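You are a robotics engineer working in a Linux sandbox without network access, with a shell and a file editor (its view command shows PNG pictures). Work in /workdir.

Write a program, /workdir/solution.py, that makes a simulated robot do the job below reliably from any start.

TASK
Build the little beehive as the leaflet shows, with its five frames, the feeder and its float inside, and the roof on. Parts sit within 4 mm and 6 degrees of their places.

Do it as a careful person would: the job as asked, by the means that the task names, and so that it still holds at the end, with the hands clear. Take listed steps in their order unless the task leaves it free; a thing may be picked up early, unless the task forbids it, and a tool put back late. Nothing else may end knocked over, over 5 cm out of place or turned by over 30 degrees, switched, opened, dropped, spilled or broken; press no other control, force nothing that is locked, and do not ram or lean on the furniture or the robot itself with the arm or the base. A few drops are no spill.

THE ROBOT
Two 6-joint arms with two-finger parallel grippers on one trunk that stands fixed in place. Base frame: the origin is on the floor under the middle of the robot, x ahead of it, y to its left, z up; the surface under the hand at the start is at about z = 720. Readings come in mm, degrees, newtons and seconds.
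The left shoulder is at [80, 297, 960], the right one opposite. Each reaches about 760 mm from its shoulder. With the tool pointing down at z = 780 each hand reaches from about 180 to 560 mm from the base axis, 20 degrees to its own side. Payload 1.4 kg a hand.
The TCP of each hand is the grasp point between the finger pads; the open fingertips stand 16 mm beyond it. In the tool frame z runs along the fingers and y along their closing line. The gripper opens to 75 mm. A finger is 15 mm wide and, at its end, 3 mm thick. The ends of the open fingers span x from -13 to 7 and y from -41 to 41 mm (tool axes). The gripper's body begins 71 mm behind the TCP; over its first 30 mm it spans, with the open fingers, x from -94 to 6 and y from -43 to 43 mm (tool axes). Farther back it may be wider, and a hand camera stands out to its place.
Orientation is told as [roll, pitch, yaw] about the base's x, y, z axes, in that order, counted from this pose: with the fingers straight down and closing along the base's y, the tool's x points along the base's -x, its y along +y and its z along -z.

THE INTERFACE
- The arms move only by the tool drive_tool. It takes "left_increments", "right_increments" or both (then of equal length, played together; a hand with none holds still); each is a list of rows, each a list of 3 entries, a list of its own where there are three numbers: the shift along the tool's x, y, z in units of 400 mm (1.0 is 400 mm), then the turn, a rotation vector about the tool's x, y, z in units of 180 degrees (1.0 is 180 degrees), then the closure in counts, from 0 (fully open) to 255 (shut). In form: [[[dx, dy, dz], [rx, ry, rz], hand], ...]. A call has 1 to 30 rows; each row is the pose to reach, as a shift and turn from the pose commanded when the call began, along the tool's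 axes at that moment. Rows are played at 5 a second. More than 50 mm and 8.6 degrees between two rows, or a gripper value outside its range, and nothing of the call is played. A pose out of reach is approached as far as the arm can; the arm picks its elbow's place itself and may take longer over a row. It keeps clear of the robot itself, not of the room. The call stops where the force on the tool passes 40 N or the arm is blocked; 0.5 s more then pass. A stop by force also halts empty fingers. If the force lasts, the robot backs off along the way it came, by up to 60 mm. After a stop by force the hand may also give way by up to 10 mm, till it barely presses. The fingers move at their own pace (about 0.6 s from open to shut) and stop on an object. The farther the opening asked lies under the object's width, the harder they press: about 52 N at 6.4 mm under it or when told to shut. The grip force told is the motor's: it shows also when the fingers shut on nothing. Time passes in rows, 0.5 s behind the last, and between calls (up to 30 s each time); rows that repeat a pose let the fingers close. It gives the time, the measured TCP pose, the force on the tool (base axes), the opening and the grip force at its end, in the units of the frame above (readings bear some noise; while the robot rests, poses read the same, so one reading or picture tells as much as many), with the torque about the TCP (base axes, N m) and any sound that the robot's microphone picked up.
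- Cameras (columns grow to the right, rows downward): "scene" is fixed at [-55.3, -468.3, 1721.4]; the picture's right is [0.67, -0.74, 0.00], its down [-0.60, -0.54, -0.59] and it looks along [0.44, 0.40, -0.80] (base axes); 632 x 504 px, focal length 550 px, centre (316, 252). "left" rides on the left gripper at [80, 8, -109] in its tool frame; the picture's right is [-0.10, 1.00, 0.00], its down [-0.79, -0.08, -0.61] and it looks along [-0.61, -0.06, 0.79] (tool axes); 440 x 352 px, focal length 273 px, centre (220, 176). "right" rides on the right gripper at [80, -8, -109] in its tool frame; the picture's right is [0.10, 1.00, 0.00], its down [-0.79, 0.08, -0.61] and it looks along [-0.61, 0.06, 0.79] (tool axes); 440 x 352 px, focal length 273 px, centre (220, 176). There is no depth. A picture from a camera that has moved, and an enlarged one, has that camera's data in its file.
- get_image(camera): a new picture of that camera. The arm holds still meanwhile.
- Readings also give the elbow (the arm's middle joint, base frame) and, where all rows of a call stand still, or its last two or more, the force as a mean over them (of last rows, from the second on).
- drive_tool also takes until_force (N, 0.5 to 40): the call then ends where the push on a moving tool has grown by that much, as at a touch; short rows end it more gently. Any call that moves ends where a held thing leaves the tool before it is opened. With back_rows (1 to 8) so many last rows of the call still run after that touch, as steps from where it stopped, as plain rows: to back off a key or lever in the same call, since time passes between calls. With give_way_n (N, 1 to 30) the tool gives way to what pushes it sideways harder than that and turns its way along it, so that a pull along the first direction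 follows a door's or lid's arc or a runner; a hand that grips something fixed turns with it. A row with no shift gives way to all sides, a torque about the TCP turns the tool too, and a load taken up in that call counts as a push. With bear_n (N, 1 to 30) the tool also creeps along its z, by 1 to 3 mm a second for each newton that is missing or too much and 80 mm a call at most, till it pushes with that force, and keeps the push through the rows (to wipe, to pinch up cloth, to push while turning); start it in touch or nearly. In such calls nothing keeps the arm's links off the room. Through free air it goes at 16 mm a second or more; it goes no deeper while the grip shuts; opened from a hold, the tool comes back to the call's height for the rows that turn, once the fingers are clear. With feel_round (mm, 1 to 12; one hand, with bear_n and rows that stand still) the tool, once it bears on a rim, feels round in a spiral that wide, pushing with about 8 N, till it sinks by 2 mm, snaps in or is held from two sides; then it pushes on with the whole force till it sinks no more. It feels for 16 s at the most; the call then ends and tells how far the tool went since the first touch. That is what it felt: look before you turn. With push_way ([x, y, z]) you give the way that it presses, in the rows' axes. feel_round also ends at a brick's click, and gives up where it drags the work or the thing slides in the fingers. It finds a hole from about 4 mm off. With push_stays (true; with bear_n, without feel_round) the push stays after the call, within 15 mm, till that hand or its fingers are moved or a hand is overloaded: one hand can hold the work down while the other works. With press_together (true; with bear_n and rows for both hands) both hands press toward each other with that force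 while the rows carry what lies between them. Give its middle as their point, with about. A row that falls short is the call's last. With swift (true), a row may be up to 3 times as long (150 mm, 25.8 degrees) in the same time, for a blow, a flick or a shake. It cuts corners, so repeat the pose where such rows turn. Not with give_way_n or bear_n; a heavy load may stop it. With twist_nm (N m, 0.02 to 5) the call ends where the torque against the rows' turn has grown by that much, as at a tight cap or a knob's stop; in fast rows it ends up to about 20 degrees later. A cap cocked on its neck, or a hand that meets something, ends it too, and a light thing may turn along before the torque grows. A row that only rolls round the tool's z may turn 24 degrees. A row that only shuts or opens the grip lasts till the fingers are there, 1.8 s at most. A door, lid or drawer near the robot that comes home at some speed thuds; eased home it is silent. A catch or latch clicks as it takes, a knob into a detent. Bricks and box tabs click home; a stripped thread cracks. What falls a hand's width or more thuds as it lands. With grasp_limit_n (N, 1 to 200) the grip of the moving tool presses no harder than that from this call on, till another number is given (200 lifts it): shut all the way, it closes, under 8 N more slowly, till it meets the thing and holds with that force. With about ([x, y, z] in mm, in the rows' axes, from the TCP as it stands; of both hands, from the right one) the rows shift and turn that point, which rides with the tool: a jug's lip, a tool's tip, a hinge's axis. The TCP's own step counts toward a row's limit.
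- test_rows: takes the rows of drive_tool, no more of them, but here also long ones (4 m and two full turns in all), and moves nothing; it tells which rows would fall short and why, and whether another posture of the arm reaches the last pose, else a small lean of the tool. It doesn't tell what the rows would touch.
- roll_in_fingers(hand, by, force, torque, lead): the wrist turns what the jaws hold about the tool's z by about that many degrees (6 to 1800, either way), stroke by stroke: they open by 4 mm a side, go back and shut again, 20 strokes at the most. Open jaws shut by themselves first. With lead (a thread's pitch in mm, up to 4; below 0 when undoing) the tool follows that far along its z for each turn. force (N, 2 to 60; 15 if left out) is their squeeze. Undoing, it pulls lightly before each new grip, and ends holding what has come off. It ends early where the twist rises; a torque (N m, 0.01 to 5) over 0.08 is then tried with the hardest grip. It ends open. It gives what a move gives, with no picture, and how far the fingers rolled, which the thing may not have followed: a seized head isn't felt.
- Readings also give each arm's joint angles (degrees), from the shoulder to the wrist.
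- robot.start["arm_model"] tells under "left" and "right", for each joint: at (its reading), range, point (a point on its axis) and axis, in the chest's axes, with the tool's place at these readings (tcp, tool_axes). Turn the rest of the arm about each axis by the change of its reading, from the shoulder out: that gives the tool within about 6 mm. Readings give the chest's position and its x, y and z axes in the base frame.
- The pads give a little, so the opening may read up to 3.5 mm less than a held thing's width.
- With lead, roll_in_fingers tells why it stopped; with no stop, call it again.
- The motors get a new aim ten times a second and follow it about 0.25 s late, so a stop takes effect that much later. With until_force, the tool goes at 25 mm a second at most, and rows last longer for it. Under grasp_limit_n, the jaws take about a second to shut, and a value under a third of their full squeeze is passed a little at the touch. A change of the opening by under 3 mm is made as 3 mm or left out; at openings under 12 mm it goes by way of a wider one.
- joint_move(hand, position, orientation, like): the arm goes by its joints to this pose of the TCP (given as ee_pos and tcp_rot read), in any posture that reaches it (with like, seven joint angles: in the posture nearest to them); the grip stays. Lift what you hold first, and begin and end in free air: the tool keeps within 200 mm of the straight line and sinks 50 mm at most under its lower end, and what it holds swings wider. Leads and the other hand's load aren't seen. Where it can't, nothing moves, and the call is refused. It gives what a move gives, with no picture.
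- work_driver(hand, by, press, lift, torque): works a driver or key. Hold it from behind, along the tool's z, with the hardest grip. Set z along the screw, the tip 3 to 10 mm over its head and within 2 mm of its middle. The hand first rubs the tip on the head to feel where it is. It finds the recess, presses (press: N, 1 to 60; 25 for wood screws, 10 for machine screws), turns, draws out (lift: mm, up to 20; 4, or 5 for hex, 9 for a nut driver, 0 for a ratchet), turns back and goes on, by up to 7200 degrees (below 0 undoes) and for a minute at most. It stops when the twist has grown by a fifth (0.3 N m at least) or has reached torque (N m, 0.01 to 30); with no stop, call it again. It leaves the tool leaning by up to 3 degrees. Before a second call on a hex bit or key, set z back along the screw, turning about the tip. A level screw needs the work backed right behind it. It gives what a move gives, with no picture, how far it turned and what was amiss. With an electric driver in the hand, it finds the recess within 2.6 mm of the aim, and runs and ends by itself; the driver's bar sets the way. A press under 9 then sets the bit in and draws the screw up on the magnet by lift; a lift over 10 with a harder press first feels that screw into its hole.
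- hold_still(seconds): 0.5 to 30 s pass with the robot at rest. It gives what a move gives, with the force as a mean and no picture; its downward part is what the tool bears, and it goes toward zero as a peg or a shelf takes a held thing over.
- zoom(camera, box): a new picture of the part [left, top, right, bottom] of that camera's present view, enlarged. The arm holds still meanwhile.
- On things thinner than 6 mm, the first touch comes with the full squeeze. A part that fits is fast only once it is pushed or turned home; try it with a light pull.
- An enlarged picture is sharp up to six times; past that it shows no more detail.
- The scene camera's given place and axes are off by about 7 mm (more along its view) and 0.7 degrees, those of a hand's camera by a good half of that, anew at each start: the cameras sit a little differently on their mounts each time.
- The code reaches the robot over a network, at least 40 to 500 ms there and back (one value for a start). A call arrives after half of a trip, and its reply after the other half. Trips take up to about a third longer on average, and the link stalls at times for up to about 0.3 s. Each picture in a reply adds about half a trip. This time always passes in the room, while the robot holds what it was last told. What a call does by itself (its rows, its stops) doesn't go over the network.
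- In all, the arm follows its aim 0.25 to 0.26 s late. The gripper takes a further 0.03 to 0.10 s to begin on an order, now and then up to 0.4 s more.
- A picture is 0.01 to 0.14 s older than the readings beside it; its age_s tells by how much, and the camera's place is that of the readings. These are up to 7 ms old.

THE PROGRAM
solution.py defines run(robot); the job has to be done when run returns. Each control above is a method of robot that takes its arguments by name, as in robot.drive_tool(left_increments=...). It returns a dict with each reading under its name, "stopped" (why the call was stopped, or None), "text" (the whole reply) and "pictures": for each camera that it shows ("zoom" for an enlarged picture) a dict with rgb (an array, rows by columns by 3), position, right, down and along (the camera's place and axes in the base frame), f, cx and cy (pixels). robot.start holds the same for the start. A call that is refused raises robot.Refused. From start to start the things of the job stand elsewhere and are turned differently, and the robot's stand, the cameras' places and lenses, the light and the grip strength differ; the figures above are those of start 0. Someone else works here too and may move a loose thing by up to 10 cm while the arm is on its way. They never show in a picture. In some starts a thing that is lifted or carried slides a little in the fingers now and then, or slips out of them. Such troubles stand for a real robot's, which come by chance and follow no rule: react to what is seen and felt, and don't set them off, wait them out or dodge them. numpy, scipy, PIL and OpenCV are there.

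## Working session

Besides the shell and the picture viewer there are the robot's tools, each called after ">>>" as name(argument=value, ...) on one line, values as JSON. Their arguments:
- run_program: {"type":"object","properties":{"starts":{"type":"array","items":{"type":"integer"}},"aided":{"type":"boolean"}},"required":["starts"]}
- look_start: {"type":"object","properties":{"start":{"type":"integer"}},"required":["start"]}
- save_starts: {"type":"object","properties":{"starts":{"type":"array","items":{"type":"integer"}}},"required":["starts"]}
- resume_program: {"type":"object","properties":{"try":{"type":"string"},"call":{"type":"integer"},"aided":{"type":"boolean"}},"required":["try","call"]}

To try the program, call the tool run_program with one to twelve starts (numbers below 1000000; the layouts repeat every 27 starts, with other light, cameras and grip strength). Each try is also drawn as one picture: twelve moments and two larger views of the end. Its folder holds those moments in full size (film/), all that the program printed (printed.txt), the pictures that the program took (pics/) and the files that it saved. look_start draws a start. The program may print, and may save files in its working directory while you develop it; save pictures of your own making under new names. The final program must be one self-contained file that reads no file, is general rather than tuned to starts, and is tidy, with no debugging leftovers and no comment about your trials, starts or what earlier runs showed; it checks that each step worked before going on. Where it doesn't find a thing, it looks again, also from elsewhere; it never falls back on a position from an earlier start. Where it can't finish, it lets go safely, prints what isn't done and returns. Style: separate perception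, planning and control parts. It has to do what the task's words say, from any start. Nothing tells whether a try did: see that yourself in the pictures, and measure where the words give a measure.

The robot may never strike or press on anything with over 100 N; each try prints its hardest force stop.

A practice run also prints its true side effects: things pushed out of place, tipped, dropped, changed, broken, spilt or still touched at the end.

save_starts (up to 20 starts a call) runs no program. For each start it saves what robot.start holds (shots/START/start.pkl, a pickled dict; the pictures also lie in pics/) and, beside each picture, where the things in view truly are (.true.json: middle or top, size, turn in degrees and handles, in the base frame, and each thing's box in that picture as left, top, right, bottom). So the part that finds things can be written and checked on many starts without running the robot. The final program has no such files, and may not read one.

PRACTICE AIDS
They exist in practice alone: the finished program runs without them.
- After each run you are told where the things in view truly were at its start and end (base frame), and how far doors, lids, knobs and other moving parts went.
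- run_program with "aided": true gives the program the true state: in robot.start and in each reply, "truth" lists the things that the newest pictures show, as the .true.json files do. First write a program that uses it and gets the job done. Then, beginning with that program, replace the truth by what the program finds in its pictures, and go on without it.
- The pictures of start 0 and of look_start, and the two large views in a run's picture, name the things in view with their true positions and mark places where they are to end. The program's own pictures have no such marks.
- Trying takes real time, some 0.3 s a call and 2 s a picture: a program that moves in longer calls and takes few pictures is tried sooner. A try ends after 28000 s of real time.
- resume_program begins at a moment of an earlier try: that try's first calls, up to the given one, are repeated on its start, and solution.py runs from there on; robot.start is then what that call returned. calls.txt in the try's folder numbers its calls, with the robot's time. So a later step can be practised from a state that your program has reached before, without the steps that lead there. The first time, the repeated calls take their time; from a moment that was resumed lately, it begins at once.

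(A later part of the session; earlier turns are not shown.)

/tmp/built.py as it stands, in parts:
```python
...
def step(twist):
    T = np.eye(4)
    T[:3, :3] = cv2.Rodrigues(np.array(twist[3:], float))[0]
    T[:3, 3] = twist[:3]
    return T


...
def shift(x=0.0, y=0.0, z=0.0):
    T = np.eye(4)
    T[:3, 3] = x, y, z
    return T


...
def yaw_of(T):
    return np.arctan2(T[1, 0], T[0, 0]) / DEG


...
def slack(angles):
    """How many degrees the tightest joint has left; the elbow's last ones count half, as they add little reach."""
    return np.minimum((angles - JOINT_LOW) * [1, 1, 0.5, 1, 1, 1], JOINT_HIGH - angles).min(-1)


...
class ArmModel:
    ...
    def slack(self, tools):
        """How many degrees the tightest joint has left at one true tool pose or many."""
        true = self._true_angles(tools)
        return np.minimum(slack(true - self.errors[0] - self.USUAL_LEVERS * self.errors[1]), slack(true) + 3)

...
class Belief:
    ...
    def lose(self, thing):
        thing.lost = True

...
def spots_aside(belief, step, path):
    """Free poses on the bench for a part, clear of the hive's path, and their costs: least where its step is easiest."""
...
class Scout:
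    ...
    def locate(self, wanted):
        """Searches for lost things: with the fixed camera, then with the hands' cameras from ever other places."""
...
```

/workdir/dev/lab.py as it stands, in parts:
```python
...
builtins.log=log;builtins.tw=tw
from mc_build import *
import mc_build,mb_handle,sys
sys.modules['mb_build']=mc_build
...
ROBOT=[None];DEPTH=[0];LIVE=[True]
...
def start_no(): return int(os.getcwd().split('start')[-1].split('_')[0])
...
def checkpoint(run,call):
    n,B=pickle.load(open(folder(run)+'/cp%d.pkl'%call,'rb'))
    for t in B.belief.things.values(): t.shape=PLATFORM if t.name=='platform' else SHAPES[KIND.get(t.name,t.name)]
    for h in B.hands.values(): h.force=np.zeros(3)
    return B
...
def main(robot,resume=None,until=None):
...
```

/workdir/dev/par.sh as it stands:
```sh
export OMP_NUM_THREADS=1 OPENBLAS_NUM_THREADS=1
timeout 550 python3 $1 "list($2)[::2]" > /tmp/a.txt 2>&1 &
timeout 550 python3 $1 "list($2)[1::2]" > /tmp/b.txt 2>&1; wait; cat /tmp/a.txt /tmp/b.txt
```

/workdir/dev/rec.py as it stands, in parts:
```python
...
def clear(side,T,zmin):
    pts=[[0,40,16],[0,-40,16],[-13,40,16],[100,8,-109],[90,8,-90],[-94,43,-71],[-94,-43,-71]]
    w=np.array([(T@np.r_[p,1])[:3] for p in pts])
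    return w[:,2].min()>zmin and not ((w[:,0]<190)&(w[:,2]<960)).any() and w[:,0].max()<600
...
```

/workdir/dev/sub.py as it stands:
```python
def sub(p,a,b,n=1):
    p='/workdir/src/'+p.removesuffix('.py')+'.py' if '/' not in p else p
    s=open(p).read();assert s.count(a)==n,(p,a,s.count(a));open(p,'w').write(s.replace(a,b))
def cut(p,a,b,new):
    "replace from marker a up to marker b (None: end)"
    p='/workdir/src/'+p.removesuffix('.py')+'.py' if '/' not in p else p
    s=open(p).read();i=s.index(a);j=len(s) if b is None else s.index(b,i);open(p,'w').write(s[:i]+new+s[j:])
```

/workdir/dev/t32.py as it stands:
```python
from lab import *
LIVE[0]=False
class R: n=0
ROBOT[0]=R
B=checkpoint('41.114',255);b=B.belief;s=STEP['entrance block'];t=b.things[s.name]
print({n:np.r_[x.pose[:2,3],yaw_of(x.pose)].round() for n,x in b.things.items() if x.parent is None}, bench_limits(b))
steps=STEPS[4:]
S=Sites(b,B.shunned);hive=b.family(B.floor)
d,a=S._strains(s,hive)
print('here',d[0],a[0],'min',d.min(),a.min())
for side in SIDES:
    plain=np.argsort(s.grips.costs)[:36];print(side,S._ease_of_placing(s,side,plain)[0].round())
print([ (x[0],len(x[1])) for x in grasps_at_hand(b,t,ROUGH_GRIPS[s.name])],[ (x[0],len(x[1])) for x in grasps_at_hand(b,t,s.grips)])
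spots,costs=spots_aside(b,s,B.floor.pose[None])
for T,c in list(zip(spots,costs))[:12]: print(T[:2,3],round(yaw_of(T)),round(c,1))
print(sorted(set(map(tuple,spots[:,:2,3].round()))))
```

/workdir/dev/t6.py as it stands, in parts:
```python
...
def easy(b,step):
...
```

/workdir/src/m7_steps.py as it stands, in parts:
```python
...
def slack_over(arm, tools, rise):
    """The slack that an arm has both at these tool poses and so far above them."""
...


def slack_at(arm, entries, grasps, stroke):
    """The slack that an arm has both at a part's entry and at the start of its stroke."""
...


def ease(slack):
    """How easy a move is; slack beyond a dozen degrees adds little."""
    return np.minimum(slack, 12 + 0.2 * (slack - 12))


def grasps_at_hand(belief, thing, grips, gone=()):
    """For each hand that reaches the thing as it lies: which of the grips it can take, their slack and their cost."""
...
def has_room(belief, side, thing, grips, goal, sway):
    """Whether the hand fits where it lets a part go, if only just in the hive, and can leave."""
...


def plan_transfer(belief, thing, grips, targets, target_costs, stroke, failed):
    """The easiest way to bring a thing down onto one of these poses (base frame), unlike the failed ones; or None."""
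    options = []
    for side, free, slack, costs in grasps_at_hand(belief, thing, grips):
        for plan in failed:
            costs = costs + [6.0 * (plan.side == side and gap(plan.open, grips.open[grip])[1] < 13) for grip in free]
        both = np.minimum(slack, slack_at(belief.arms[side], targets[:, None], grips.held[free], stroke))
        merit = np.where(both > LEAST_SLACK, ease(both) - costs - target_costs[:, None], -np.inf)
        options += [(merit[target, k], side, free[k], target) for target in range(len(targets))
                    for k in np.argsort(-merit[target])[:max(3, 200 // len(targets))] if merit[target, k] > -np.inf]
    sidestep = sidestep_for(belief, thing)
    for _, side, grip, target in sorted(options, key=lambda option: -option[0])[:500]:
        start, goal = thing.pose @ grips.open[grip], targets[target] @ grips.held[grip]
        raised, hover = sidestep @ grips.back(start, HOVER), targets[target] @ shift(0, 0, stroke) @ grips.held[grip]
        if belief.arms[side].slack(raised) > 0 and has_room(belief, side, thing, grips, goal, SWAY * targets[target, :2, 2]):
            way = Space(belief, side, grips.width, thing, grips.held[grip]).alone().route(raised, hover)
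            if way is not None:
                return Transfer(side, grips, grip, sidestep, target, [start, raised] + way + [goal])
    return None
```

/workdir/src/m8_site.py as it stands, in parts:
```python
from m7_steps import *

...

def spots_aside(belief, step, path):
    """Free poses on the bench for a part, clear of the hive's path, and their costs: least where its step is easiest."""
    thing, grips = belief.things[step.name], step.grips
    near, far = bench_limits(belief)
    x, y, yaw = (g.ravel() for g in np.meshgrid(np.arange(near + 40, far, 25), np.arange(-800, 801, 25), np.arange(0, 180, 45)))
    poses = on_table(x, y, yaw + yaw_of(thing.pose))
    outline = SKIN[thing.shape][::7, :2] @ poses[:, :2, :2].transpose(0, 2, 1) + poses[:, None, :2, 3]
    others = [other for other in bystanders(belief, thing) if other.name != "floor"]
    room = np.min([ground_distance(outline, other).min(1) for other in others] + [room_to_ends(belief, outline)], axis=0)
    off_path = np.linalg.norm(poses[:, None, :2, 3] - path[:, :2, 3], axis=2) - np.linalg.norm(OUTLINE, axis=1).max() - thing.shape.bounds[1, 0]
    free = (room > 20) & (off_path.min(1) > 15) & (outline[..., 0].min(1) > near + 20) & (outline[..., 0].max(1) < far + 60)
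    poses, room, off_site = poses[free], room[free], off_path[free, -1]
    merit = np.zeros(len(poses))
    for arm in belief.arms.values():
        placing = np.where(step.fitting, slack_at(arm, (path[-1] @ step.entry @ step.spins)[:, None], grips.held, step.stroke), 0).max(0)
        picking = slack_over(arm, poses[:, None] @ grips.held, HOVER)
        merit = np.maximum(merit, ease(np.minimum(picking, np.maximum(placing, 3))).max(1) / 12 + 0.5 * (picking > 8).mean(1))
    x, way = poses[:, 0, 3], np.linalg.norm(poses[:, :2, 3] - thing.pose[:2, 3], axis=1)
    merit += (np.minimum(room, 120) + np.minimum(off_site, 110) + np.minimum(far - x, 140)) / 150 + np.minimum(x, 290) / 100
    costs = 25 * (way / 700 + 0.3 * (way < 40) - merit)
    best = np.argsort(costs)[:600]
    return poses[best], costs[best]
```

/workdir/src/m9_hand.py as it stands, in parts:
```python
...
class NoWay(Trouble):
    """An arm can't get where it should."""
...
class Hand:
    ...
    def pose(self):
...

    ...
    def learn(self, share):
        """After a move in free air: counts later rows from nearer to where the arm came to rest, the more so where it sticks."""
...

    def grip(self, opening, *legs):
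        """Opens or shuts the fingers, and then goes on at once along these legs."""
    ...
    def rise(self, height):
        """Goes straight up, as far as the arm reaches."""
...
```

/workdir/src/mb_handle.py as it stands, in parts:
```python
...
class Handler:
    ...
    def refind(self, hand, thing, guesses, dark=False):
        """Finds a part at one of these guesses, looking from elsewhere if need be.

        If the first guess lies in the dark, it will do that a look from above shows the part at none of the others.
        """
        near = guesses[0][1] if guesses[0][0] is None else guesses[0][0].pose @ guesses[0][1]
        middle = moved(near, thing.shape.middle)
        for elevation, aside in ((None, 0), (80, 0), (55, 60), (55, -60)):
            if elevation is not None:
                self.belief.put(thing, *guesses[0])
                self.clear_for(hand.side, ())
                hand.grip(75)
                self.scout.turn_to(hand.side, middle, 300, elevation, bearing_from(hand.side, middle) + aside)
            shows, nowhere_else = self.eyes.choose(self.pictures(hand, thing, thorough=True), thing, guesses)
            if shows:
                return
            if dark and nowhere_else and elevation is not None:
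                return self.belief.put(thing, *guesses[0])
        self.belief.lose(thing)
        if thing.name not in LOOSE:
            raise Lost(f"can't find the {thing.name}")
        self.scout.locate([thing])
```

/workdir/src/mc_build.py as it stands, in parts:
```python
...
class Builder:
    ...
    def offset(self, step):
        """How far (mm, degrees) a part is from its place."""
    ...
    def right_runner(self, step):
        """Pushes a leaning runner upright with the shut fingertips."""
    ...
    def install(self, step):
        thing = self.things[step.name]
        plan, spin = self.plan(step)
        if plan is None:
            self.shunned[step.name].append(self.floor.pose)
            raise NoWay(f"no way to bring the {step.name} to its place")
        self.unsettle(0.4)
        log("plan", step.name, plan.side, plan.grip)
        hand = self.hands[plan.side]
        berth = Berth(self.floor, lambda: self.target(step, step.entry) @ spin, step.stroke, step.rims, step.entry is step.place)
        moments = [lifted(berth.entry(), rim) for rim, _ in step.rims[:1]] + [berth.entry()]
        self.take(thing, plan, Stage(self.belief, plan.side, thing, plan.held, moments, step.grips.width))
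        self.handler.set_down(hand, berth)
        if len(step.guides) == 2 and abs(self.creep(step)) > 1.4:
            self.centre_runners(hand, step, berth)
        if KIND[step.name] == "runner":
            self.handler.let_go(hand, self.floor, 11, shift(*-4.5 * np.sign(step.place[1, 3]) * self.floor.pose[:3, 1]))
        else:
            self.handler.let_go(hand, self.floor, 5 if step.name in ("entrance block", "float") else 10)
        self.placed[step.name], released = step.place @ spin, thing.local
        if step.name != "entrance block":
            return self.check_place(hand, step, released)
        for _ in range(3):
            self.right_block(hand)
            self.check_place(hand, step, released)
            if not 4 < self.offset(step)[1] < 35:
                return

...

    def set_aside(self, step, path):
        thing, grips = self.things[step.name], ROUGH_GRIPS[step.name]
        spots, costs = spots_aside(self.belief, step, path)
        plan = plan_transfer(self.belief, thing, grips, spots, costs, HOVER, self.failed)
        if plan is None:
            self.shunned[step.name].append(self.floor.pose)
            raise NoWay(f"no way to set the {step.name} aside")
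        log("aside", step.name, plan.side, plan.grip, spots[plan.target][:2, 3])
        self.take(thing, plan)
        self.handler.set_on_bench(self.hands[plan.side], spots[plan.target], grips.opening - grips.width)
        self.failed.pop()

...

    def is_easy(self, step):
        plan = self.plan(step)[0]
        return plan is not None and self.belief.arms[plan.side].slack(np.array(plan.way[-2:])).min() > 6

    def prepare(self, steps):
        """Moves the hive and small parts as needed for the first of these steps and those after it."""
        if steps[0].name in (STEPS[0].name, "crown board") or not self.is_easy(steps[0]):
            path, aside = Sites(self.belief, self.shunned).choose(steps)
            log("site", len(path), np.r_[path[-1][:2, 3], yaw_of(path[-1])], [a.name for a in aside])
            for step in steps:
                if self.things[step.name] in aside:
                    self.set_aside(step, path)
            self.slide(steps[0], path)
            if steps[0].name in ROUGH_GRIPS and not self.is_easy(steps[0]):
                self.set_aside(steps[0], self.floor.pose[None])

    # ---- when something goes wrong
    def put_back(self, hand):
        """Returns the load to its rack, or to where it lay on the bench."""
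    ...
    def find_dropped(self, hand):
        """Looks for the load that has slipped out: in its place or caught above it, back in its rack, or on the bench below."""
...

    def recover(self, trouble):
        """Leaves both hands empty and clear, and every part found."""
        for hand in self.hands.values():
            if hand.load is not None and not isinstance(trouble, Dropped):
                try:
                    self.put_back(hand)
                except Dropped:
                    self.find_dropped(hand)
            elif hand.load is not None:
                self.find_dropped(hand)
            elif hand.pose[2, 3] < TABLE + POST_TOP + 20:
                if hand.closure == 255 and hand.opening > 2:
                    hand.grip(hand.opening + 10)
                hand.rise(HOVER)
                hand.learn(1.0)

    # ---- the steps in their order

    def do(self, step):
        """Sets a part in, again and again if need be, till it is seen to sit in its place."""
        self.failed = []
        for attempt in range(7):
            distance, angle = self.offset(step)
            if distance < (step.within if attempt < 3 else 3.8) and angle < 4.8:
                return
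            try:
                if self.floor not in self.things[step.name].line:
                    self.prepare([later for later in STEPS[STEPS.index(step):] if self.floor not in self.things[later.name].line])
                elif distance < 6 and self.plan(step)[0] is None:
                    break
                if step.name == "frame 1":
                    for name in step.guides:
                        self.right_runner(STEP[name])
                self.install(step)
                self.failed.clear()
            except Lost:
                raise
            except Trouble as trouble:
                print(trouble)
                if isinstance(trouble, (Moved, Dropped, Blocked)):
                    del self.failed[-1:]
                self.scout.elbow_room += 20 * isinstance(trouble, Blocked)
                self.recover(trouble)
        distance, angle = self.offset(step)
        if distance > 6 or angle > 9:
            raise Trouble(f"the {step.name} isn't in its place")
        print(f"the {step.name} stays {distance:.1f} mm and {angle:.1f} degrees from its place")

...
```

```bash
cd /workdir/dev; cat >> t32.py <<'EOF'
import time
print('----')
arm=b.arms['left'];grips=s.grips
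placing = np.where(s.fitting, slack_at(arm, (B.floor.pose @ s.entry @ s.spins)[:, None], grips.held, s.stroke), 0).max(0)
print('placing',placing.round())
both=np.minimum(slack_over(arm, spots[:, None] @ grips.held, HOVER),placing).max(1)
rough=ROUGH_GRIPS[s.name];side,free,sl,cs=list(grasps_at_hand(b,t,rough))[1]
put=np.minimum(sl,slack_at(b.arms[side],spots[:,None],rough.held[free],HOVER)).max(1)
side,freeL,sl,cs=list(grasps_at_hand(b,t,rough))[0];print('left rough slack',sl.round(),cs.round(1))
putL=np.minimum(sl,slack_at(b.arms[side],spots[:,None],rough.held[freeL],HOVER)).max(1)
old=t.local
for k in np.nonzero(both>4)[0][:40]:
    t.local=spots[k];t0=time.time();e=B.is_easy(s);dt=time.time()-t0;t.local=old
    p=plan_transfer(b,t,rough,spots[k:k+1],costs[k:k+1],HOVER,[])
    print(spots[k][:2,3],round(yaw_of(spots[k])),'cost %.0f both %.0f put R %.0f L %.0f'%(costs[k],both[k],put[k],putL[k]),'easy',e,'%.1fs'%dt,p and (p.side,round(rough.costs[p.grip],1)))
p=plan_transfer(b,t,rough,spots,costs,HOVER,[]);print(p.side,spots[p.target][:2,3],yaw_of(spots[p.target]),costs[p.target],both[p.target])
EOF
OMP_NUM_THREADS=1 python3 t32.py | sed -n '/----/,$p'
```

```text
----
placing [  0.   0.   0.   0.  19.  11.   4.  -3.  -8.   0.   0.   0.   0.  19.  11.   4.  -3.  -8.   0.   0.   0.  23.  16.   8.   1.  -5. -10.   0.   0.   0.  30.  22.  14.
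   7.  -0.  -6.   0.   0.   0.  30.  22.  14.   7.  -0.  -6.   0.   0.   0.  23.  16.   8.   1.  -5. -10.]
left rough slack [47. 33. 37. 39. 24. 16. 23. 35. 38. 31. 29. 19. 12. 36.] [ 8.   5.6  7.2  8.   6.5  5.   6.7 10.6 12.8 12.2 12.  11.5 11.3 17. ]
[ 263. -150.] -169 cost -147 both 20 put R 15 L 20 easy False 0.2s None
[288. -25.] -124 cost -145 both 29 put R 12 L 14 easy True 0.3s None
[288. -50.] 101 cost -143 both 22 put R 42 L 47 easy False 0.1s None
[ 288. -150.] -124 cost -142 both 11 put R 15 L 3 easy False 0.1s None
[288.   0.] -124 cost -142 both 30 put R 6 L 17 easy True 0.2s None
[ 238. -150.] -169 cost -142 both 21 put R 15 L 21 easy False 0.2s None
[ 263. -175.] -169 cost -141 both 12 put R 15 L 13 easy False 0.1s None
[ 288. -125.] -124 cost -140 both 15 put R 14 L 5 easy True 0.3s None
[288. -25.] 101 cost -140 both 23 put R 40 L 44 easy False 0.1s None
[ 238. -175.] -169 cost -139 both 14 put R 15 L 14 easy True 0.3s None
[288. -75.] 101 cost -138 both 19 put R 43 L 47 easy False 0.1s None
[288.   0.] 101 cost -135 both 24 put R 38 L 39 easy False 0.1s None
[263. -25.] 101 cost -133 both 23 put R 42 L 39 easy True 0.2s ('right', np.float64(4.8))
[ 288. -175.] 101 cost -132 both 7 put R 46 L 34 easy False 0.1s ('right', np.float64(1.7))
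[263.   0.] 101 cost -131 both 27 put R 40 L 39 easy True 0.2s ('right', np.float64(6.5))
[ 288. -175.] -124 cost -130 both 6 put R 15 L 2 easy False 0.1s None
[ 263. -175.] 146 cost -129 both 8 put R 28 L 32 easy False 0.1s ('right', np.float64(6.5))
[ 263. -175.] -124 cost -129 both 8 put R 15 L -1 easy False 0.1s None
[ 238. -175.] 146 cost -125 both 9 put R 26 L 33 easy False 0.1s None
[ 238. -200.] 146 cost -124 both 6 put R 20 L 29 easy False 0.1s ('right', np.float64(12.0))
[238. 650.] 146 cost -123 both 30 put R -6 L 26 easy True 0.3s ('left', np.float64(5.6))
[ 213. -175.] 101 cost -121 both 11 put R 41 L 38 easy False 0.1s ('right', np.float64(12.0))
[ 238. -200.] 101 cost -121 both 7 put R 41 L 34 easy False 0.2s ('right', np.float64(4.8))
[213. 475.] 101 cost -121 both 30 put R -6 L 8 easy True 0.3s None
[213. 450.] 101 cost -120 both 30 put R -6 L 15 easy True 0.3s None
[213. 500.] 101 cost -119 both 30 put R -6 L 3 easy True 0.2s ('left', np.float64(11.3))
[213. 425.] 101 cost -119 both 30 put R -6 L 16 easy True 0.2s None
[213. 525.] 101 cost -117 both 30 put R -6 L -2 easy True 0.2s None
[ 213. -200.] 101 cost -117 both 8 put R 40 L 35 easy False 0.1s None
[ 238. -200.] -124 cost -116 both 5 put R 15 L -5 easy False 0.1s None
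[213. 400.] 101 cost -116 both 30 put R -6 L 15 easy True 0.2s None
[213. 550.] 101 cost -116 both 30 put R -6 L -7 easy True 0.2s None
[213. 575.] 101 cost -115 both 30 put R -6 L -10 easy True 0.1s None
[213. 600.] 101 cost -114 both 30 put R -6 L -13 easy True 0.1s None
[238. 625.] -124 cost -114 both 24 put R -6 L 39 easy True 0.1s ('left', np.float64(5.6))
[213. 375.] 101 cost -113 both 25 put R -6 L 14 easy False 0.1s None
[238. 650.] 101 cost -113 both 23 put R -6 L -15 easy True 0.1s None
[213. 625.] 101 cost -112 both 29 put R -6 L -16 easy True 0.1s None
[213. 650.] 101 cost -109 both 24 put R -6 L -19 easy True 0.1s None
[213. 675.] 101 cost -108 both 23 put R -6 L -21 easy True 0.1s None
right [ 288. -225.] 101.44730856349891 -135.16737114972452 -0.13654799184610056
```

```bash
cd /workdir; cat src/m5_search.py; grep -n -E "float" runs/041_start113/log.txt runs/041_start111/log.txt | cut -c1-170; grep -n "PLAY" -A6 src/m2_shapes.py | head -30
```

```text
from m4_track import *

# ======================================================================================
# Perception 3: taking pictures, and searching them for things whose place isn't known
# ======================================================================================


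def table_colour(rgb):
    """The colour of the commonest light and nearly grey pixels."""
    colours = colour_features(cv2.GaussianBlur(rgb, (0, 0), 1.5)).reshape(-1, 3)
    colours, hue = colours[colours[:, 2] > np.percentile(colours[:, 2], 35)], np.array([0.07, -0.12])
    for radius in (0.1, 0.06, 0.04):
        distance = np.linalg.norm(colours[:, :2] - hue, axis=1)
        near = colours[distance <= max(radius, np.percentile(distance, 2))]
        hue = np.median(near[:, :2], axis=0)
    return np.median(near, axis=0)


def likeness(colours, material):
    """From 0 to 1: how well each colour suits a material, in the light or in the shade."""
    misfit = np.minimum(colour_misfit(colours, material, 0), colour_misfit(colours, material, 1))
    top, side = COLOUR[material, :, 2]
    misfit += (np.maximum(np.maximum(colours[..., 2] - top - 0.2, side - 0.45 - colours[..., 2]), 0) / 0.15) ** 2
    return 1 / (1 + 0.04 * np.exp(np.minimum(misfit, 40) / 2))


class Search:
    """Looks for a group of shapes on the table by comparing drawings of it with a picture's colours."""

    def __init__(self, picture, group, known):
        self.picture, self.group = picture, group
        corners = np.concatenate([moved(T, shape.corners) for shape, T in group])
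        self.corners = np.array(list(itertools.product(*zip(corners.min(0), corners.max(0)))))
        self.middle, self.length = self.corners.mean(0), np.ptp(corners, axis=0).max()
        axis = picture.rays(picture.size[None] / 2)[0]
        self.scale = picture.focal * max(-axis[2], 0.5) / (picture.camera.pose[2, 3] - TABLE)
        self.spacing = int(np.clip(self.length * self.scale / 45, 1, 8))
        small = picture.shrunk(self.spacing)
        colours = colour_features(cv2.GaussianBlur(small.rgb, (0, 0), 0.5)) - picture.table_colour
        coarse = max(1, 4 // self.spacing)
        pixels = small.pixels(coarse)
        covered = small.cast(known, pixels.reshape(-1, 2))[1].reshape(pixels.shape[:2]) >= 0
        covered = cv2.resize(covered.astype(np.uint8), tuple(small.size), interpolation=cv2.INTER_NEAREST)
        self.free = 1 - cv2.dilate(covered, np.ones((3, 3))).astype(np.float32)
        table = likeness(colours, MATERIAL["table"])
        self.foreign = (1 - table) * self.free
        materials = {m for shape, _ in group for m in shape.material} - {MATERIAL["white"]}  # white is too like the table
        self.evidence = {m: (2 * likeness(colours, m) - 1 - table) * self.free for m in materials}
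        self.alike = np.maximum(np.max(list(self.evidence.values()), axis=0), 0)
        self.small = small

    def _spot(self, uv):
        """The place at the group's middle height that shows at these pixels."""
        origin, rays = self.small.camera.pose[:3, 3], self.small.rays(uv)
        return origin + rays * ((TABLE + self.middle[2] - origin[2]) / np.minimum(rays[:, 2:], -0.05))

    def seeds(self, material, allowed, count):
        """Places with much of this material around them."""
        width = self.length * self.scale / self.spacing
        heat = cv2.GaussianBlur(np.maximum(self.evidence[material], 0), (0, 0), width / 7).ravel()
        spots = self._spot(self.small.pixels(1).reshape(-1, 2))
        heat = heat * allowed(spots)
        for _ in range(count):
            if heat.max() < 0.06:
                return
            spot = spots[heat.argmax()]
            heat = heat * (np.linalg.norm(spots - spot, axis=1) > max(0.45 * self.length, 25))
            yield spot

    def _pose(self, spot, yaw):
        return on_table(*spot[:2], yaw) @ shift(-self.middle[0], -self.middle[1], 0)

    def compare(self, spot, yaw, leeway):
        """Score, best place within leeway (a share of the length), and the share of the group in view."""
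        T = self._pose(spot, yaw)
        outline = self.small.project(moved(T, self.corners))[0]
        low, high = np.floor(outline.min(0)).astype(int) - 6, np.ceil(outline.max(0)).astype(int) + 6
        if (high - low).max() > 200:
            return -np.inf, spot, 0.0
        pixels = self.small.pixels(1, low, high)
        _, owner, material, _ = self.small.cast([(shape, T @ local) for shape, local in self.group], pixels.reshape(-1, 2))
        inside, material = (owner >= 0).reshape(pixels.shape[:2]), material.reshape(pixels.shape[:2])
        around = (cv2.dilate(inside.astype(np.uint8), np.ones((5, 5))) > 0) & ~inside
        reach = max(1, int(leeway * (high - low).max()))
        window = self.small.pixels(1, low - reach, high + reach).astype(np.float32) - 0.5

        def total(image, mask):
            return cv2.matchTemplate(cv2.remap(image, window, None, cv2.INTER_NEAREST), mask.astype(np.float32), cv2.TM_CCORR)

        score = sum(total(image, inside & (material == m)) for m, image in self.evidence.items()) - 0.7 * total(self.alike, around)
        if self.length < 100:
            farther = cv2.dilate(inside.astype(np.uint8), np.ones((11, 11))) > (inside | around)
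            score -= total(self.foreign, farther) * inside.sum() / max(farther.sum(), 1)
        row, column = np.unravel_index(score.argmax(), score.shape)
        found = self._spot(self.small.project(spot)[0][None] + [column - reach, row - reach])[0]
        telling = inside & (material != MATERIAL["white"])
        area = max(telling.sum(), 1)
        return score.max() / area, found, total(self.free, telling)[row, column] / area

    def best_near(self, spot, yaws):
        """Score, share in view and pose of the best fit near this place, for each good yaw."""
        results = sorted(((*self.compare(spot, yaw, 0.3), yaw) for yaw in yaws), key=lambda r: -r[0])
        for _, spot, _, yaw in results[:3]:
            for turn_by in (5, 2.5) if len(yaws) > 1 else (0, 0):
                score, spot, share, yaw = max(((*self.compare(spot, a, 0.08), a) for a in {yaw - turn_by, yaw, yaw + turn_by}), key=lambda r: r[0])
            yield score, share, self._pose(spot, yaw)


# For the search: a thing's telling material and the yaws that look different. A thing is sought
# only when those of the stages before it are found, since it could be mistaken for a part of them.
LOOKS = {
    "wall rack": ("blue", [0]), "frame rack": ("pine", [0]), "floor": ("wood", range(0, 360, 15)),
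    "roof": ("felt", range(0, 180, 15)), "runner rack": ("wood", [0]), "crown board": ("pine", range(0, 180, 15)),
    "entrance block": ("red", range(0, 180, 15)), "float": ("pine", range(0, 180, 10)), "cork": ("cork", [0]),
}
STAGES = (("wall rack", "frame rack", "floor"), ("roof", "runner rack", "crown board"), SMALL)


def within_work(spots):
    return (spots[:, 0] > 140) & (spots[:, 0] < 720) & (np.abs(spots[:, 1]) < 950)


class Eyes:
    # How far a thing may have gone unnoticed and still be followed: on the table, and in the fingers.
    NUDGE, SLIP = spread((7, 7, 0), (0, 0, 4)), spread((6, 0.2, 6), (0.3, 7, 0.3))
    LEVEL = spread((0, 0, 0.1), (0.03, 0.03, 0))

    def __init__(self, robot, belief):
        self.robot, self.belief = robot, belief
        self.lenses = robot.start["pictures"]
        self.table_colours = {name: table_colour(lens["rgb"]) for name, lens in self.lenses.items()}

    def picture_from(self, name, data):
        return Picture(self.belief.cameras[name], data["rgb"], data["f"], (data["cx"], data["cy"]), self.table_colours[name])

    def take(self, name, around=None):
        """A picture, enlarged as far as these points still show in it."""
        whole = self.picture_from(name, self.lenses[name])
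        if around is not None:
            uv = np.clip(whole.project(around)[0], 0, whole.size)
            share = max(((np.ptp(uv, axis=0) + 12) / whole.size).max(), 1 / 5)
            if share < 0.85:
                low = np.clip((uv.min(0) + uv.max(0) - whole.size * share) / 2, 0, whole.size * (1 - share))
                box = [float(edge) for edge in (*low, *(low + whole.size * share))]
                return self.picture_from(name, self.robot.zoom(camera=name, box=box)["pictures"]["zoom"])
        return self.picture_from(name, self.robot.get_image(camera=name)["pictures"][name])

    def _fit(self, pictures):
        """Fits the pictures; things that don't show where they are believed to be get no say."""
        before = self.belief.snapshot()
        fit = Fit(self.belief, pictures)
        doubtful = fit.found.sum(0) < 0.3 * fit.count.sum(0)
        if fit.count[:, doubtful].sum() <= 12:
            return fit
        self.belief.restore(before)
        return Fit(self.belief, pictures, list(itertools.compress(fit.things, doubtful)))

    def loosen(self, thing, share):
        """Allows for a share of a nudge or, if the thing is held, of a slip."""
        if isinstance(thing.parent, ArmModel):
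            self.belief.loosen(thing, share * self.SLIP, inv(thing.local) @ shift(0, 0, 8))
        elif thing.parent is None:
            self.belief.loosen(thing, share * self.NUDGE)

    def explain(self, pictures, shaky=()):
        """Corrects the belief by pictures; a shaky thing is taken to have moved if that explains them clearly better."""
        before = self.belief.snapshot()
        sight = self._fit(pictures)
        for thing in shaky:
            family = self.belief.family(thing)
            share, count = sight.seen(family)
            if count >= 10 and share < 0.72:
                after = self.belief.snapshot()
                self.belief.restore(before)
                self.loosen(thing, 1.0)
                loosened = self.belief.snapshot()
                other = self._fit(pictures)
                if other.shows(family) and other.seen(family)[0] > share + 0.12 + 3 / count:
                    log("moved", thing.name, "%.2f/%d ->" % (share, count), "%.2f/%d" % other.seen(family))
                    sight, before = other, loosened
                else:
                    self.belief.restore(after)
        return sight

    def settle_front(self, picture, thing):
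        """Turns a nearly symmetric thing round if the picture suits that better."""
        before, results = self.belief.snapshot(), []
        for _ in range(2):
            trial = self.belief.snapshot()
            results.append(self._fit([picture]).evidence([thing]))
            self.belief.restore(trial)
            self.belief.reverse(thing)
        self.belief.restore(before)
        log("front", np.array(results))
        if results[1] > results[0] + 5:
            self.belief.reverse(thing)

    def choose(self, pictures, thing, guesses):
        """Sets a thing at the guess (parent, local pose, deviations) that the pictures bear out best, the first if in doubt.

        Tells whether it shows there, and whether it is clearly at none of the later guesses.
        """
        before, results = self.belief.snapshot(), []
        for k, guess in enumerate(guesses):
            self.belief.restore(before)
            self.belief.put(thing, *guess)
            share, count = self._fit(pictures).seen([thing])
            results.append(((share - 0.4) * count * (0.85 if k else 1) - 2 * (k > 0), share, count, self.belief.snapshot()))
        log("choose", thing.name, *["%.2f/%d" % r[1:3] for r in results])
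        _, share, count, best = max(results, key=lambda result: result[0])
        self.belief.restore(best)
        return share > 0.42 and count >= 10, all(share < 0.42 and count >= 10 for _, share, count, _ in results[1:])

    def measure_platform(self):
        """Only the fixed camera sees the edge of the robot's platform clearly enough."""
        platform = self.belief.things["platform"]
        platform.shape = PLATFORM_EDGE
        self.look("scene")
        platform.shape = PLATFORM

    def look(self, name, shaky=()):
        return self.explain([self.take(name)], shaky)

    def _try_pose(self, picture, thing, pose):
        """Sets a thing on the table, on the line of sight to this pose, and fits the picture."""
        self.belief.put(thing, None, pose, spread((40, 40, 0), (0, 0, 0.1 if thing.name in RACKS else 4)) + self.LEVEL)
        frame = shift(*thing.shape.middle)
        frame[:3, :3] = pose[:3, :3].T @ picture.camera.pose[:3, :3]
        self.belief.observe(thing, picture.camera, inv(picture.camera.pose) @ pose, spread((4, 4, np.inf), np.inf), frame)
        return Fit(self.belief, [picture])

    def find(self, picture, thing, allowed=within_work):
        """Searches a picture for a lost thing; puts it where it shows, if its edges bear that out."""
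        material, yaws = LOOKS[thing.name]
        family = self.belief.family(thing)
        group = [(member.shape, inv(thing.pose) @ member.pose) for member in family]
        search = Search(picture, group, [(other.shape, other.pose) for other in self.belief.known()] + self.belief.robot_shapes())
        guesses = [guess for spot in search.seeds(MATERIAL[material], allowed, 4) for guess in search.best_near(spot, yaws)]
        guesses = [(score, pose) for score, share, pose in guesses if share > 0.6 and score > 0.25 * share and allowed(pose[None, :3, 3])[0]]
        guesses = sorted(guesses, key=lambda guess: -guess[0])[:4]
        if len(family) > 1 and thing.name not in RACKS:
            guesses.append((0.3, thing.pose))  # the hive may only have been hidden
        before = best = self.belief.snapshot()
        best_rating = 0
        for score, pose in guesses:
            self.belief.restore(before)
            support, count = self._try_pose(picture, thing, pose).seen(family)
            if support > 0.55 and count >= 8 and support + score > best_rating:
                best, best_rating = self.belief.snapshot(), support + score
        self.belief.restore(best)
        return not thing.lost
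runs/041_start113/log.txt:220:668 == float t=1329
runs/041_start113/log.txt:221:668 plan float right 3
runs/041_start113/log.txt:222:675 reach float -0.2 -1.3 -0.8 -0.1 0.1 -0.0
runs/041_start113/log.txt:225:688 choose float 0.61/28 0.33/68
runs/041_start113/log.txt:227:688 PRINT the float stays 4.4 mm and 0.3 degrees from its place
runs/041_start113/log.txt:228:688 TRUE float -0.8 0.2 -0.0 0.0 0.0
runs/041_start113/log.txt:229:688 PRINT the float stays 4.4 mm and 0.3 degrees from its place
runs/041_start111/log.txt:7:85 survey floor 6/0; wall rack 7/0; runner rack 7/0; frame rack 6/-0; crown board 7/0; entrance block 6/0; float 7/1;
runs/041_start111/log.txt:219:643 == float t=1356
runs/041_start111/log.txt:220:643 plan float right 41
runs/041_start111/log.txt:221:650 reach float 0.0 0.9 -1.5 -0.3 -0.1 -0.2
runs/041_start111/log.txt:222:652 reach float 0.9 -0.6 0.4 0.2 -0.0 -0.1
runs/041_start111/log.txt:227:671 choose float 0.45/34 0.10/63
runs/041_start111/log.txt:229:671 TRUE float -1.8 -2.5 -0.0 -1.0 0.0
144:PLAY = {
145-    "end wall": ((1.2, 0.3, 0.1), (0.25, 0.1, 0.2)), "back wall": ((1.2, 0.3, 0.1), (0.25, 0.1, 0.2)),
146-    "front wall": ((1.2, 0.3, 0.1), (0.25, 0.1, 0.2)), "entrance block": ((0.5, 0.9, 0.1), (0.5, 0.1, 0.8)),
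147-    "runner": ((0.4, 0.3, 0.15), (1.0, 0.1, 0.1)), "frame": ((1.4, 0.6, 0.2), (0.4, 0.1, 0.5)),
148-    "feeder": ((1.4, 0.6, 0.2), (0.4, 0.1, 0.5)), "float": ((2.5, 1.2, 1), (0.5, 0.5, 1)),
149-    "crown board": ((1, 1, 0.2), (0.1, 0.1, 0.5)), "cork": ((0.7, 0.7, 0.5), (0.5, 0.5, 0.5)), "roof": ((2, 2, 0.5), (0.2, 0.2, 1)),
150-}
```

```bash
cd /workdir; awk '$1>=640' runs/041_start111/log.txt | cut -c1-170 | head -48; awk '$1>=654 && $1<=668 && $2=="drive"' runs/041_start111/looks.txt; cd dev; OMP_NUM_THREADS=1 python3 t29.py 41 111; cat t29.py | head -5; for d in ../runs/041*; do echo "$d $(awk '/== float/{f=1} /TRUE float/{f=0} f' $d/log.txt | grep align | cut -d' ' -f3-5 | tr '\n' ';')"; done
```

```text
643 choose feeder 0.73/279 0.74/274
643 placed 1.2 -0.2 0.3 0.0 -0.1 -0.5
643 TRUE feeder -0.4 -2.1 0.2 -1.0 0.0
643 == float t=1356
643 plan float right 41
650 reach float 0.0 0.9 -1.5 -0.3 -0.1 -0.2
652 reach float 0.9 -0.6 0.4 0.2 -0.0 -0.1
655 in hand 10.9 0.8 0.1 0.7 0.0 -0.4 -0.0
662 align 3.3 0.2 2.9 -0.4 0.1 0.4 1.44
665 align 1.1 -1.2 -0.3 0.1 0.0 0.0 1.33
668 align 0.0 0.5 -1.3 0.4 0.2 0.1 1.32
671 choose float 0.45/34 0.10/63
671 placed 1.1 -1.6 1.4 0.4 0.1 0.7
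671 TRUE float -1.8 -2.5 -0.0 -1.0 0.0
674 choose runner 1 0.88/62 0.88/64
674 lean runner 1 1.7
677 choose runner 2 0.74/143 0.74/120
677 lean runner 2 1.3
677 plan frame 1 left 6
679 watch right 0.58 best 0.57 scene 2.27
685 reach frame 1 -0.5 0.7 -0.0 -0.0 0.0 0.1
688 in hand 13.0 -2.2 -0.0 1.1 -0.1 0.2 0.2
696 align -0.4 -1.0 1.0 -0.2 -0.3 0.1 0.13
699 pushed -0.0 0.8 70.0 -0.1 -0.1 0.2
702 align -0.2 0.7 1.0 -0.2 0.0 0.2 0.15
705 align -0.0 0.1 1.0 0.2 0.1 -0.1 0.13
708 pushed 0.1 0.5 2.4 0.2 0.3 -0.1
711 down 0.6 0.5 0.5 0.4 0.0 -0.2
714 crept -2.4 -0.1 2.6 0.3 0.5 0.1 -0.2
717 crept -1.9 -1.8 2.5 1.0 0.7 0.2 -0.1
720 crept -1.7 -1.1 2.5 2.3 0.9 0.3 -0.0
723 crept -1.6 -0.4 2.3 2.7 0.8 0.2 -0.1
726 align 0.9 -0.3 1.2 -0.0 -0.2 0.0 0.18
729 down 1.3 -0.2 1.0 -0.1 -0.4 -0.1
733 choose frame 1 0.79/282 0.79/289
733 placed -0.2 1.3 -0.1 -0.1 -0.1 0.1
733 == crown board t=1589
733 site 1 342.6 108.7 -151.3 []
733 aside crown board left 327 313.0 700.0
741 reach crown board -1.9 1.1 0.0 -0.1 -0.1 0.0
743 reach crown board -1.9 1.4 0.2 -0.3 -0.1 0.0
745 reach crown board -1.1 -1.5 0.8 0.2 0.2 -0.0
748 in hand 13.3 -0.8 -1.2 -2.6 -6.4 -0.1 0.4
754 plan crown board left 14
755 watch right 0.37 best 0.35 scene 1.12
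761 reach crown board 0.7 1.8 -0.3 -0.1 -0.2 0.0
763 reach crown board -0.2 0.0 0.3 0.0 -0.0 0.0
766 in hand 13.7 -1.0 -0.1 0.3 0.2 -0.2 -0.1
654 drive right 9 [292.5, -253.2, 779.5] [1.9, -0.3, -3.8] 10.9  []
656 drive right 19 [268.9, 93.7, 892.8] [-3.3, -5.3, -1.4] 10.9  []
657 drive right 2 [264.6, 97.9, 888.4] [2.5, 3.8, 0.6] 10.9  []
660 drive right 5 [264.0, 100.5, 867.6] [1.0, 0.8, 0.8] 10.9  []
663 drive right 4 [266.0, 99.2, 864.0] [-0.5, 0.5, 1.1] 10.9  []
666 drive right 4 [264.4, 98.1, 863.5] [3.2, 5.0, 2.0] 10.9  []
111 ['643 plan float right 41', '655 in hand 10.9 0.8 0.1 0.7 0.0 -0.4 -0.0', '688 in hand 13.0 -2.2 -0.0 1.1 -0.1 0.2 0.2']
     659    float 0.1 -1.3 141.0 tilt 0   feeder -0.4 -2.1 120.4 tilt 0
     662    float 1.2 -5.3 120.0 tilt 2   feeder -0.4 -2.1 120.4 tilt 0
     665    float -0.9 -3.0 116.0 tilt 2   feeder -0.4 -2.1 120.4 tilt 0
     668    float 0.9 -1.7 115.0 tilt 2   feeder -4.9 -1.9 121.4 tilt 6
     671    float -1.8 -2.5 32.0 tilt 0   feeder -2.2 -1.2 120.4 tilt 0
     674    float -1.8 -2.5 32.0 tilt 0   feeder -2.2 -1.2 120.4 tilt 0
     677    float -1.8 -2.5 32.0 tilt 0   feeder -2.2 -1.2 120.4 tilt 0
     682    float -1.8 -2.5 32.0 tilt 0   feeder -2.2 -1.2 120.4 tilt 0
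     685    float -1.8 -2.5 32.0 tilt 0   feeder -2.2 -1.2 120.4 tilt 0
     688    float -1.8 -2.5 32.0 tilt 0   feeder -2.2 -1.2 120.4 tilt 0
     693    float -1.8 -2.5 32.0 tilt 0   feeder -2.2 -1.2 120.4 tilt 0
     696    float -1.8 -2.5 32.0 tilt 0   feeder -2.2 -1.2 120.4 tilt 0
     699    float -1.8 -2.5 32.0 tilt 0   feeder -2.2 -1.2 120.4 tilt 0
     702    float -1.8 -2.5 32.0 tilt 0   feeder -2.2 -1.2 120.4 tilt 0
     705    float -1.8 -2.5 32.0 tilt 0   feeder -2.2 -1.2 120.4 tilt 0
     708    float -1.8 -2.5 32.0 tilt 0   feeder -2.2 -1.2 120.4 tilt 0
     711    float -1.8 -2.5 32.0 tilt 0   feeder -1.7 -0.3 120.4 tilt 0
     714    float -1.8 -2.5 32.0 tilt 0   feeder -2.2 -1.2 120.4 tilt 0
     717    float -1.4 -3.9 32.0 tilt 0   feeder -1.3 -1.6 121.4 tilt 0
     720    float -0.9 -3.0 32.0 tilt 0   feeder -1.3 -1.6 120.4 tilt 0
     723    float -0.9 -3.0 32.0 tilt 0   feeder -0.8 -0.8 120.4 tilt 0
     726    float -0.9 -3.0 32.0 tilt 0   feeder -0.8 -0.8 120.4 tilt 0
     729    float -0.9 -3.0 32.0 tilt 0   feeder -0.8 -0.8 120.4 tilt 0
     733    float -0.9 -3.0 32.0 tilt 0   feeder -0.8 -0.8 120.4 tilt 0
"t29.py RUN starts: the float and the feeder in the hive's axes while the float goes in"
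from tl import *
for st in sys.argv[2:]:
    run=sys.argv[1]+'.'+st
    L=open(folder(run)+'/log.txt').read().split('\n')
../runs/041_start108 -0.6 -2.0 1.1;-1.4 -1.3 -0.5;-0.6 -0.6 -1.1;
../runs/041_start109 0.5 -0.4 0.1;
../runs/041_start110 0.0 0.1 2.6;-0.6 -0.7 0.9;
../runs/041_start111 3.3 0.2 2.9;1.1 -1.2 -0.3;0.0 0.5 -1.3;
../runs/041_start112 -0.6 -0.2 0.2;
../runs/041_start113 0.4 -0.4 1.2;
../runs/041_start114 1.2 -1.0 -0.5;1.8 -0.6 0.2;-0.0 -0.4 -1.1;
../runs/041_start116 -0.2 -0.7 2.1;-0.7 -1.1 -1.4;-0.5 0.2 0.7;
../runs/041_start117 -0.3 0.9 1.4;0.7 -0.1 -0.8;
../runs/041_start118 
../runs/041_start119 0.1 -1.2 -0.4;-0.3 -0.1 0.0;
../runs/041_start121 0.2 -0.2 -0.5;
```

```bash
cd /workdir; cat > /tmp/e2.py <<'EOF'
import sys;sys.path.insert(0,'/workdir/dev')
from sub import *
cut('mb_handle','''            if shows:
                return
''','''        self.belief.lose(thing)
        if thing.name not in LOOSE''','''            if dark and (gap(thing.pose, near)[0] < 12 if shows else nowhere_else and elevation is not None):
                return self.belief.put(thing, *guesses[0])
            if shows:
                return
''')
sub('mb_handle','''        If the first guess lies in the dark, it will do that a look from above shows the part at none of the others.
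''','''        If the first guess lies in the dark, pictures can't refine it, and it will do that the part shows at none of the others.
''')
# look ahead when setting aside
cut('m8_site','def spots_aside','    thing, grips = belief.things[step.name], step.grips\n    near','''def spots_aside(belief, step, path):
    """Free poses on the bench for a part, clear of the hive's path, the best first.

    With them come their costs, and whether one arm reaches both the spot and the part's place.
    """
''')
cut('m8_site','    merit = np.zeros(len(poses))\n    for arm',None,'''    merit, handy = np.zeros(len(poses)), np.zeros(len(poses), bool)
    for arm in belief.arms.values():
        placing = np.where(step.fitting, slack_at(arm, (path[-1] @ step.entry @ step.spins)[:, None], grips.held, step.stroke), 0).max(0)
        picking = slack_over(arm, poses[:, None] @ grips.held, HOVER)
        merit = np.maximum(merit, ease(np.minimum(picking, np.maximum(placing, 3))).max(1) / 12 + 0.5 * (picking > 8).mean(1))
        handy |= (np.minimum(picking, placing) > 6).any(1)
    x, way = poses[:, 0, 3], np.linalg.norm(poses[:, :2, 3] - thing.pose[:2, 3], axis=1)
    merit += (np.minimum(room, 120) + np.minimum(off_site, 110) + np.minimum(far - x, 140)) / 150 + np.minimum(x, 290) / 100
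    costs = 25 * (way / 700 + 0.3 * (way < 40) - merit - 0.6 * handy)
    best = np.argsort(costs)[:600]
    return poses[best], costs[best], handy[best]
''')
sub('m7_steps','''def plan_transfer(belief, thing, grips, targets, target_costs, stroke, failed):
    """The easiest way to bring a thing down onto one of these poses (base frame), unlike the failed ones; or None."""
''','''def plan_transfer(belief, thing, grips, targets, target_costs, stroke, failed, suits=lambda target: True):
    """The easiest way to bring a thing down onto one of these poses (base frame) that suits, unlike the failed ways; or None."""
''')
sub('m7_steps','''        if belief.arms[side].slack(raised) > 0 and has_room(belief, side, thing, grips, goal, SWAY * targets[target, :2, 2]):
''','''        sway = SWAY * targets[target, :2, 2]
        if belief.arms[side].slack(raised) > 0 and has_room(belief, side, thing, grips, goal, sway) and suits(target):
''')
cut('mc_build','    def set_aside(self','        if plan is None:\n            self.shunned[step.name].append(self.floor.pose)\n            raise NoWay(f"no way to set','''    def is_easy(self, step, slack=6):
        plan = self.plan(step)[0]
        return plan is not None and self.belief.arms[plan.side].slack(np.array(plan.way[-2:])).min() > slack

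    def would_be_easy(self, step, spot, site):
        """Whether a step would be easy with its part lying near this spot and the hive at this site."""
        thing, results = self.things[step.name], []
        before = thing.local, self.floor.local
        for error in (-4, 4):
            thing.local, self.floor.local = spot @ shift(0, error), site
            results.append(all(results) and self.is_easy(step))
        thing.local, self.floor.local = before
        return all(results)

    def set_aside(self, step, path):
        """Takes a part out of the hive's path, if possible to a spot from which its step will be easy."""
        thing, grips = self.things[step.name], ROUGH_GRIPS[step.name]
        spots, costs, handy = spots_aside(self.belief, step, path)
        suits = functools.cache(lambda k: handy[k] and self.would_be_easy(step, spots[k], path[-1]))
        transfer = functools.partial(plan_transfer, self.belief, thing, grips, spots, costs, HOVER, self.failed)
        plan = transfer(suits) or transfer()
''')
cut('mc_build','''    def is_easy(self, step):''','''    def prepare(self''','')
sub('mc_build','''            if steps[0].name in ROUGH_GRIPS and not self.is_easy(steps[0]):
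                self.set_aside(steps[0], self.floor.pose[None])
''','''            for slack in (6, 0):  # one hand may have to pass the part on to the other
                if steps[0].name in ROUGH_GRIPS and not self.is_easy(steps[0], slack):
                    self.set_aside(steps[0], self.floor.pose[None])
''')
cut('mc_build','    def recover(self','    # ---- the steps in their order','''    def recover(self):
        """Leaves both hands empty and clear, and every part found."""
        for hand in self.hands.values():
            if hand.load is None and hand.pose[2, 3] < TABLE + POST_TOP + 20:
                if hand.closure == 255 and hand.opening > 2:
                    hand.grip(hand.opening + 10)
                hand.rise(HOVER)
                hand.learn(1.0)
            if hand.load is not None and not hand.has_dropped:
                with contextlib.suppress(Dropped):
                    self.put_back(hand)
            if hand.load is not None:
                self.find_dropped(hand)
        missing = [self.things[name] for name in LOOSE if self.things[name].lost]
        if missing:
            self.scout.locate(missing)

''')
cut('mc_build','    def do(self, step):','        distance, angle = self.offset(step)\n        if distance > 6','''    def do(self, step):
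        """Sets a part in, again and again if need be, till it is seen to sit in its place."""
        self.failed, troubled = [], False
        for attempt in range(9):
            try:
                if troubled:
                    self.recover()
                troubled, (distance, angle) = False, self.offset(step)
                if distance < (step.within if attempt < 3 else 3.8) and angle < 4.8:
                    return
                if attempt == 8 or (distance < 6 and self.plan(step)[0] is None):
                    break
                if self.floor not in self.things[step.name].line:
                    self.prepare([later for later in STEPS[STEPS.index(step):] if self.floor not in self.things[later.name].line])
                if step.name == "frame 1":
                    for name in step.guides:
                        self.right_runner(STEP[name])
                self.install(step)
                self.failed.clear()
            except Lost:
                raise
            except Trouble as trouble:
                print(trouble)
                if isinstance(trouble, (Moved, Dropped, Blocked)):
                    del self.failed[-1:]
                self.scout.elbow_room += 20 * isinstance(trouble, Blocked)
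                troubled = True
''')
EOF
python3 /tmp/e2.py; cd dev; sed -i 's/spots,costs=spots_aside/spots,costs,_=spots_aside/' t32.py; cat > t33.py <<'EOF'
from lab import *
import time
LIVE[0]=False
class R: n=0
ROBOT[0]=R
B=checkpoint('41.114',255);b=B.belief;s=STEP['entrance block'];t=b.things[s.name]
class Stop(Exception): pass
def take(*a): raise Stop
B.take=take;t0=time.time()
try: B.prepare(STEPS[4:])
except Stop: print(time.time()-t0)
EOF
OMP_NUM_THREADS=1 python3 t33.py; bash par.sh fake.py "range(20,34)"
```

```text
12.02259635925293
20 ok 525,220 57s 302 
22 ok 475,220 60s 281 
24 ok 375,220 42s 283 
26 ok 525,270 55s 308 
28 ok 475,370 43s 291 end wal[site 12 [ 346  120 -152]] crown b[aside crown board left 351 [390 750]] {('END', 'crown board', 'set_aside', 'take', 'take'): -24, ('END', 'roof', 'install', 'take', 'take'): -2}
30 ok 375,220 40s 271 
32 ok 525,170 50s 308 end wal[site 11 [400   7  59]] front w[site 6 [385  -3 109]] roof[aside roof right 173 [ 515 -575]] {('END', 'roof', 'set_aside', 'take', 'take'): -4}
21 ok 375,320 45s 304 
23 ok 375,320 37s 276 end wal[site 11 [ 327  121 -165]] {('END', 'roof', 'install', 'take', 'take'): -6}
25 ok 425,170 45s 294 
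27 ok 375,320 48s 296 
29 ok 525,170 95s 319 end wal[site 10 [478   5  40]] end wal[aside entrance block right 45 [ 315 -250]] front w[site 12 [448   5 150]] {('ARM', 'crown board', 'clear_for', 'watch', '_go_to_first'): -2}
31 ok 425,370 41s 273 
33 ok 525,270 62s 298 
```

```bash
cd /workdir; ls runs/041_start118/cp* runs/041_start114/cp2*; grep -v -E "reach|align|in hand" runs/041_start118/log.txt | awk '$1>=215 && $1<=235' | cut -c1-150; cat > solution.py <<'EOF'
import sys; sys.path.insert(0,'/workdir/dev')
from lab import *
def run(robot): main(robot,resume={118:('41.118',219),114:('41.114',255)}[start_no()],until='runner 1')
EOF
```

```text
runs/041_start114/cp209.pkl
runs/041_start114/cp255.pkl
runs/041_start118/cp0.pkl
runs/041_start118/cp121.pkl
runs/041_start118/cp170.pkl
runs/041_start118/cp219.pkl
runs/041_start118/cp266.pkl
runs/041_start118/cp313.pkl
runs/041_start118/cp347.pkl
runs/041_start118/cp372.pkl
runs/041_start118/cp469.pkl
runs/041_start118/cp49.pkl
215 down 0.6 -0.2 0.2 0.1 -0.1 -0.0
219 choose back wall 0.88/707 0.88/712
219 placed 0.5 -0.0 0.2 0.3 0.0 0.1
219 TRUE back wall 1.8 -0.5 -0.2 0.0 0.0
219 == front wall t=615
219 site 12 401.9 5.5 -173.4 []
231 PRINT the floor has been moved
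231 plan front wall left 35
232 watch right 0.85 best 0.68 scene 4.82
```

>>> resume_program(try="041_start118", call=219, aided=true)

```text
start 118: the program ran to its end; ended at 638 s after 119 calls; force stops 0; side effects: none; picture: runs/042_start118/film.png
truly, at the start (base frame, mm): hive floor middle [520.0, 43.0, 785.0], turned -83.0 degrees; hive end wall middle [525.0, 430.0, 785.0], turned -90.0 degrees; hive end wall middle [525.0, 393.0, 785.0], turned -90.0 degrees; hive front wall middle [525.0, 350.0, 785.0], turned 0.0 degrees; hive back wall middle [525.0, 297.0, 785.0], turned 0.0 degrees; notched runner middle [525.0, 253.0, 743.0], turned 0.0 degrees; notched runner middle [525.0, 220.0, 743.0], turned 0.0 degrees; comb frame middle [555.0, -122.0, 774.0], turned -90.0 degrees; comb frame middle [555.0, -162.0, 774.0], turned -90.0 degrees; comb frame middle [555.0, -202.0, 774.0], turned -90.0 degrees; comb frame middle [555.0, -242.0, 774.0], turned -90.0 degrees; comb frame middle [555.0, -282.0, 774.0], turned -90.0 degrees; syrup feeder middle [555.0, -322.0, 774.0], turned -90.0 degrees; feeder float middle [335.0, -220.0, 726.0], turned -25.0 degrees; entrance block middle [320.0, 325.0, 735.0], turned 88.0 degrees; crown board middle [456.0, 599.0, 734.0], turned 8.0 degrees
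truly, at the end (base frame, mm): hive floor middle [408.0, 22.0, 785.0], turned -172.0 degrees; hive end wall middle [516.0, 17.0, 792.0], turned -172.0 degrees; hive end wall middle [306.0, -13.0, 792.0], turned -172.0 degrees; hive front wall middle [402.0, 72.0, 792.0], turned 8.0 degrees; hive back wall middle [422.0, -65.0, 792.0], turned -172.0 degrees; notched runner middle [525.0, 253.0, 743.0], turned 0.0 degrees; notched runner middle [525.0, 220.0, 743.0], turned 0.0 degrees; comb frame middle [555.0, -122.0, 774.0], turned -90.0 degrees; comb frame middle [555.0, -162.0, 774.0], turned -90.0 degrees; comb frame middle [555.0, -202.0, 774.0], turned -90.0 degrees; comb frame middle [555.0, -242.0, 774.0], turned -90.0 degrees; comb frame middle [555.0, -282.0, 774.0], turned -90.0 degrees; syrup feeder middle [555.0, -322.0, 774.0], turned -90.0 degrees; feeder float middle [335.0, -220.0, 726.0], turned -25.0 degrees; entrance block middle [399.0, 89.0, 750.0], turned 8.0 degrees; crown board middle [456.0, 599.0, 734.0], turned 8.0 degrees
done
```

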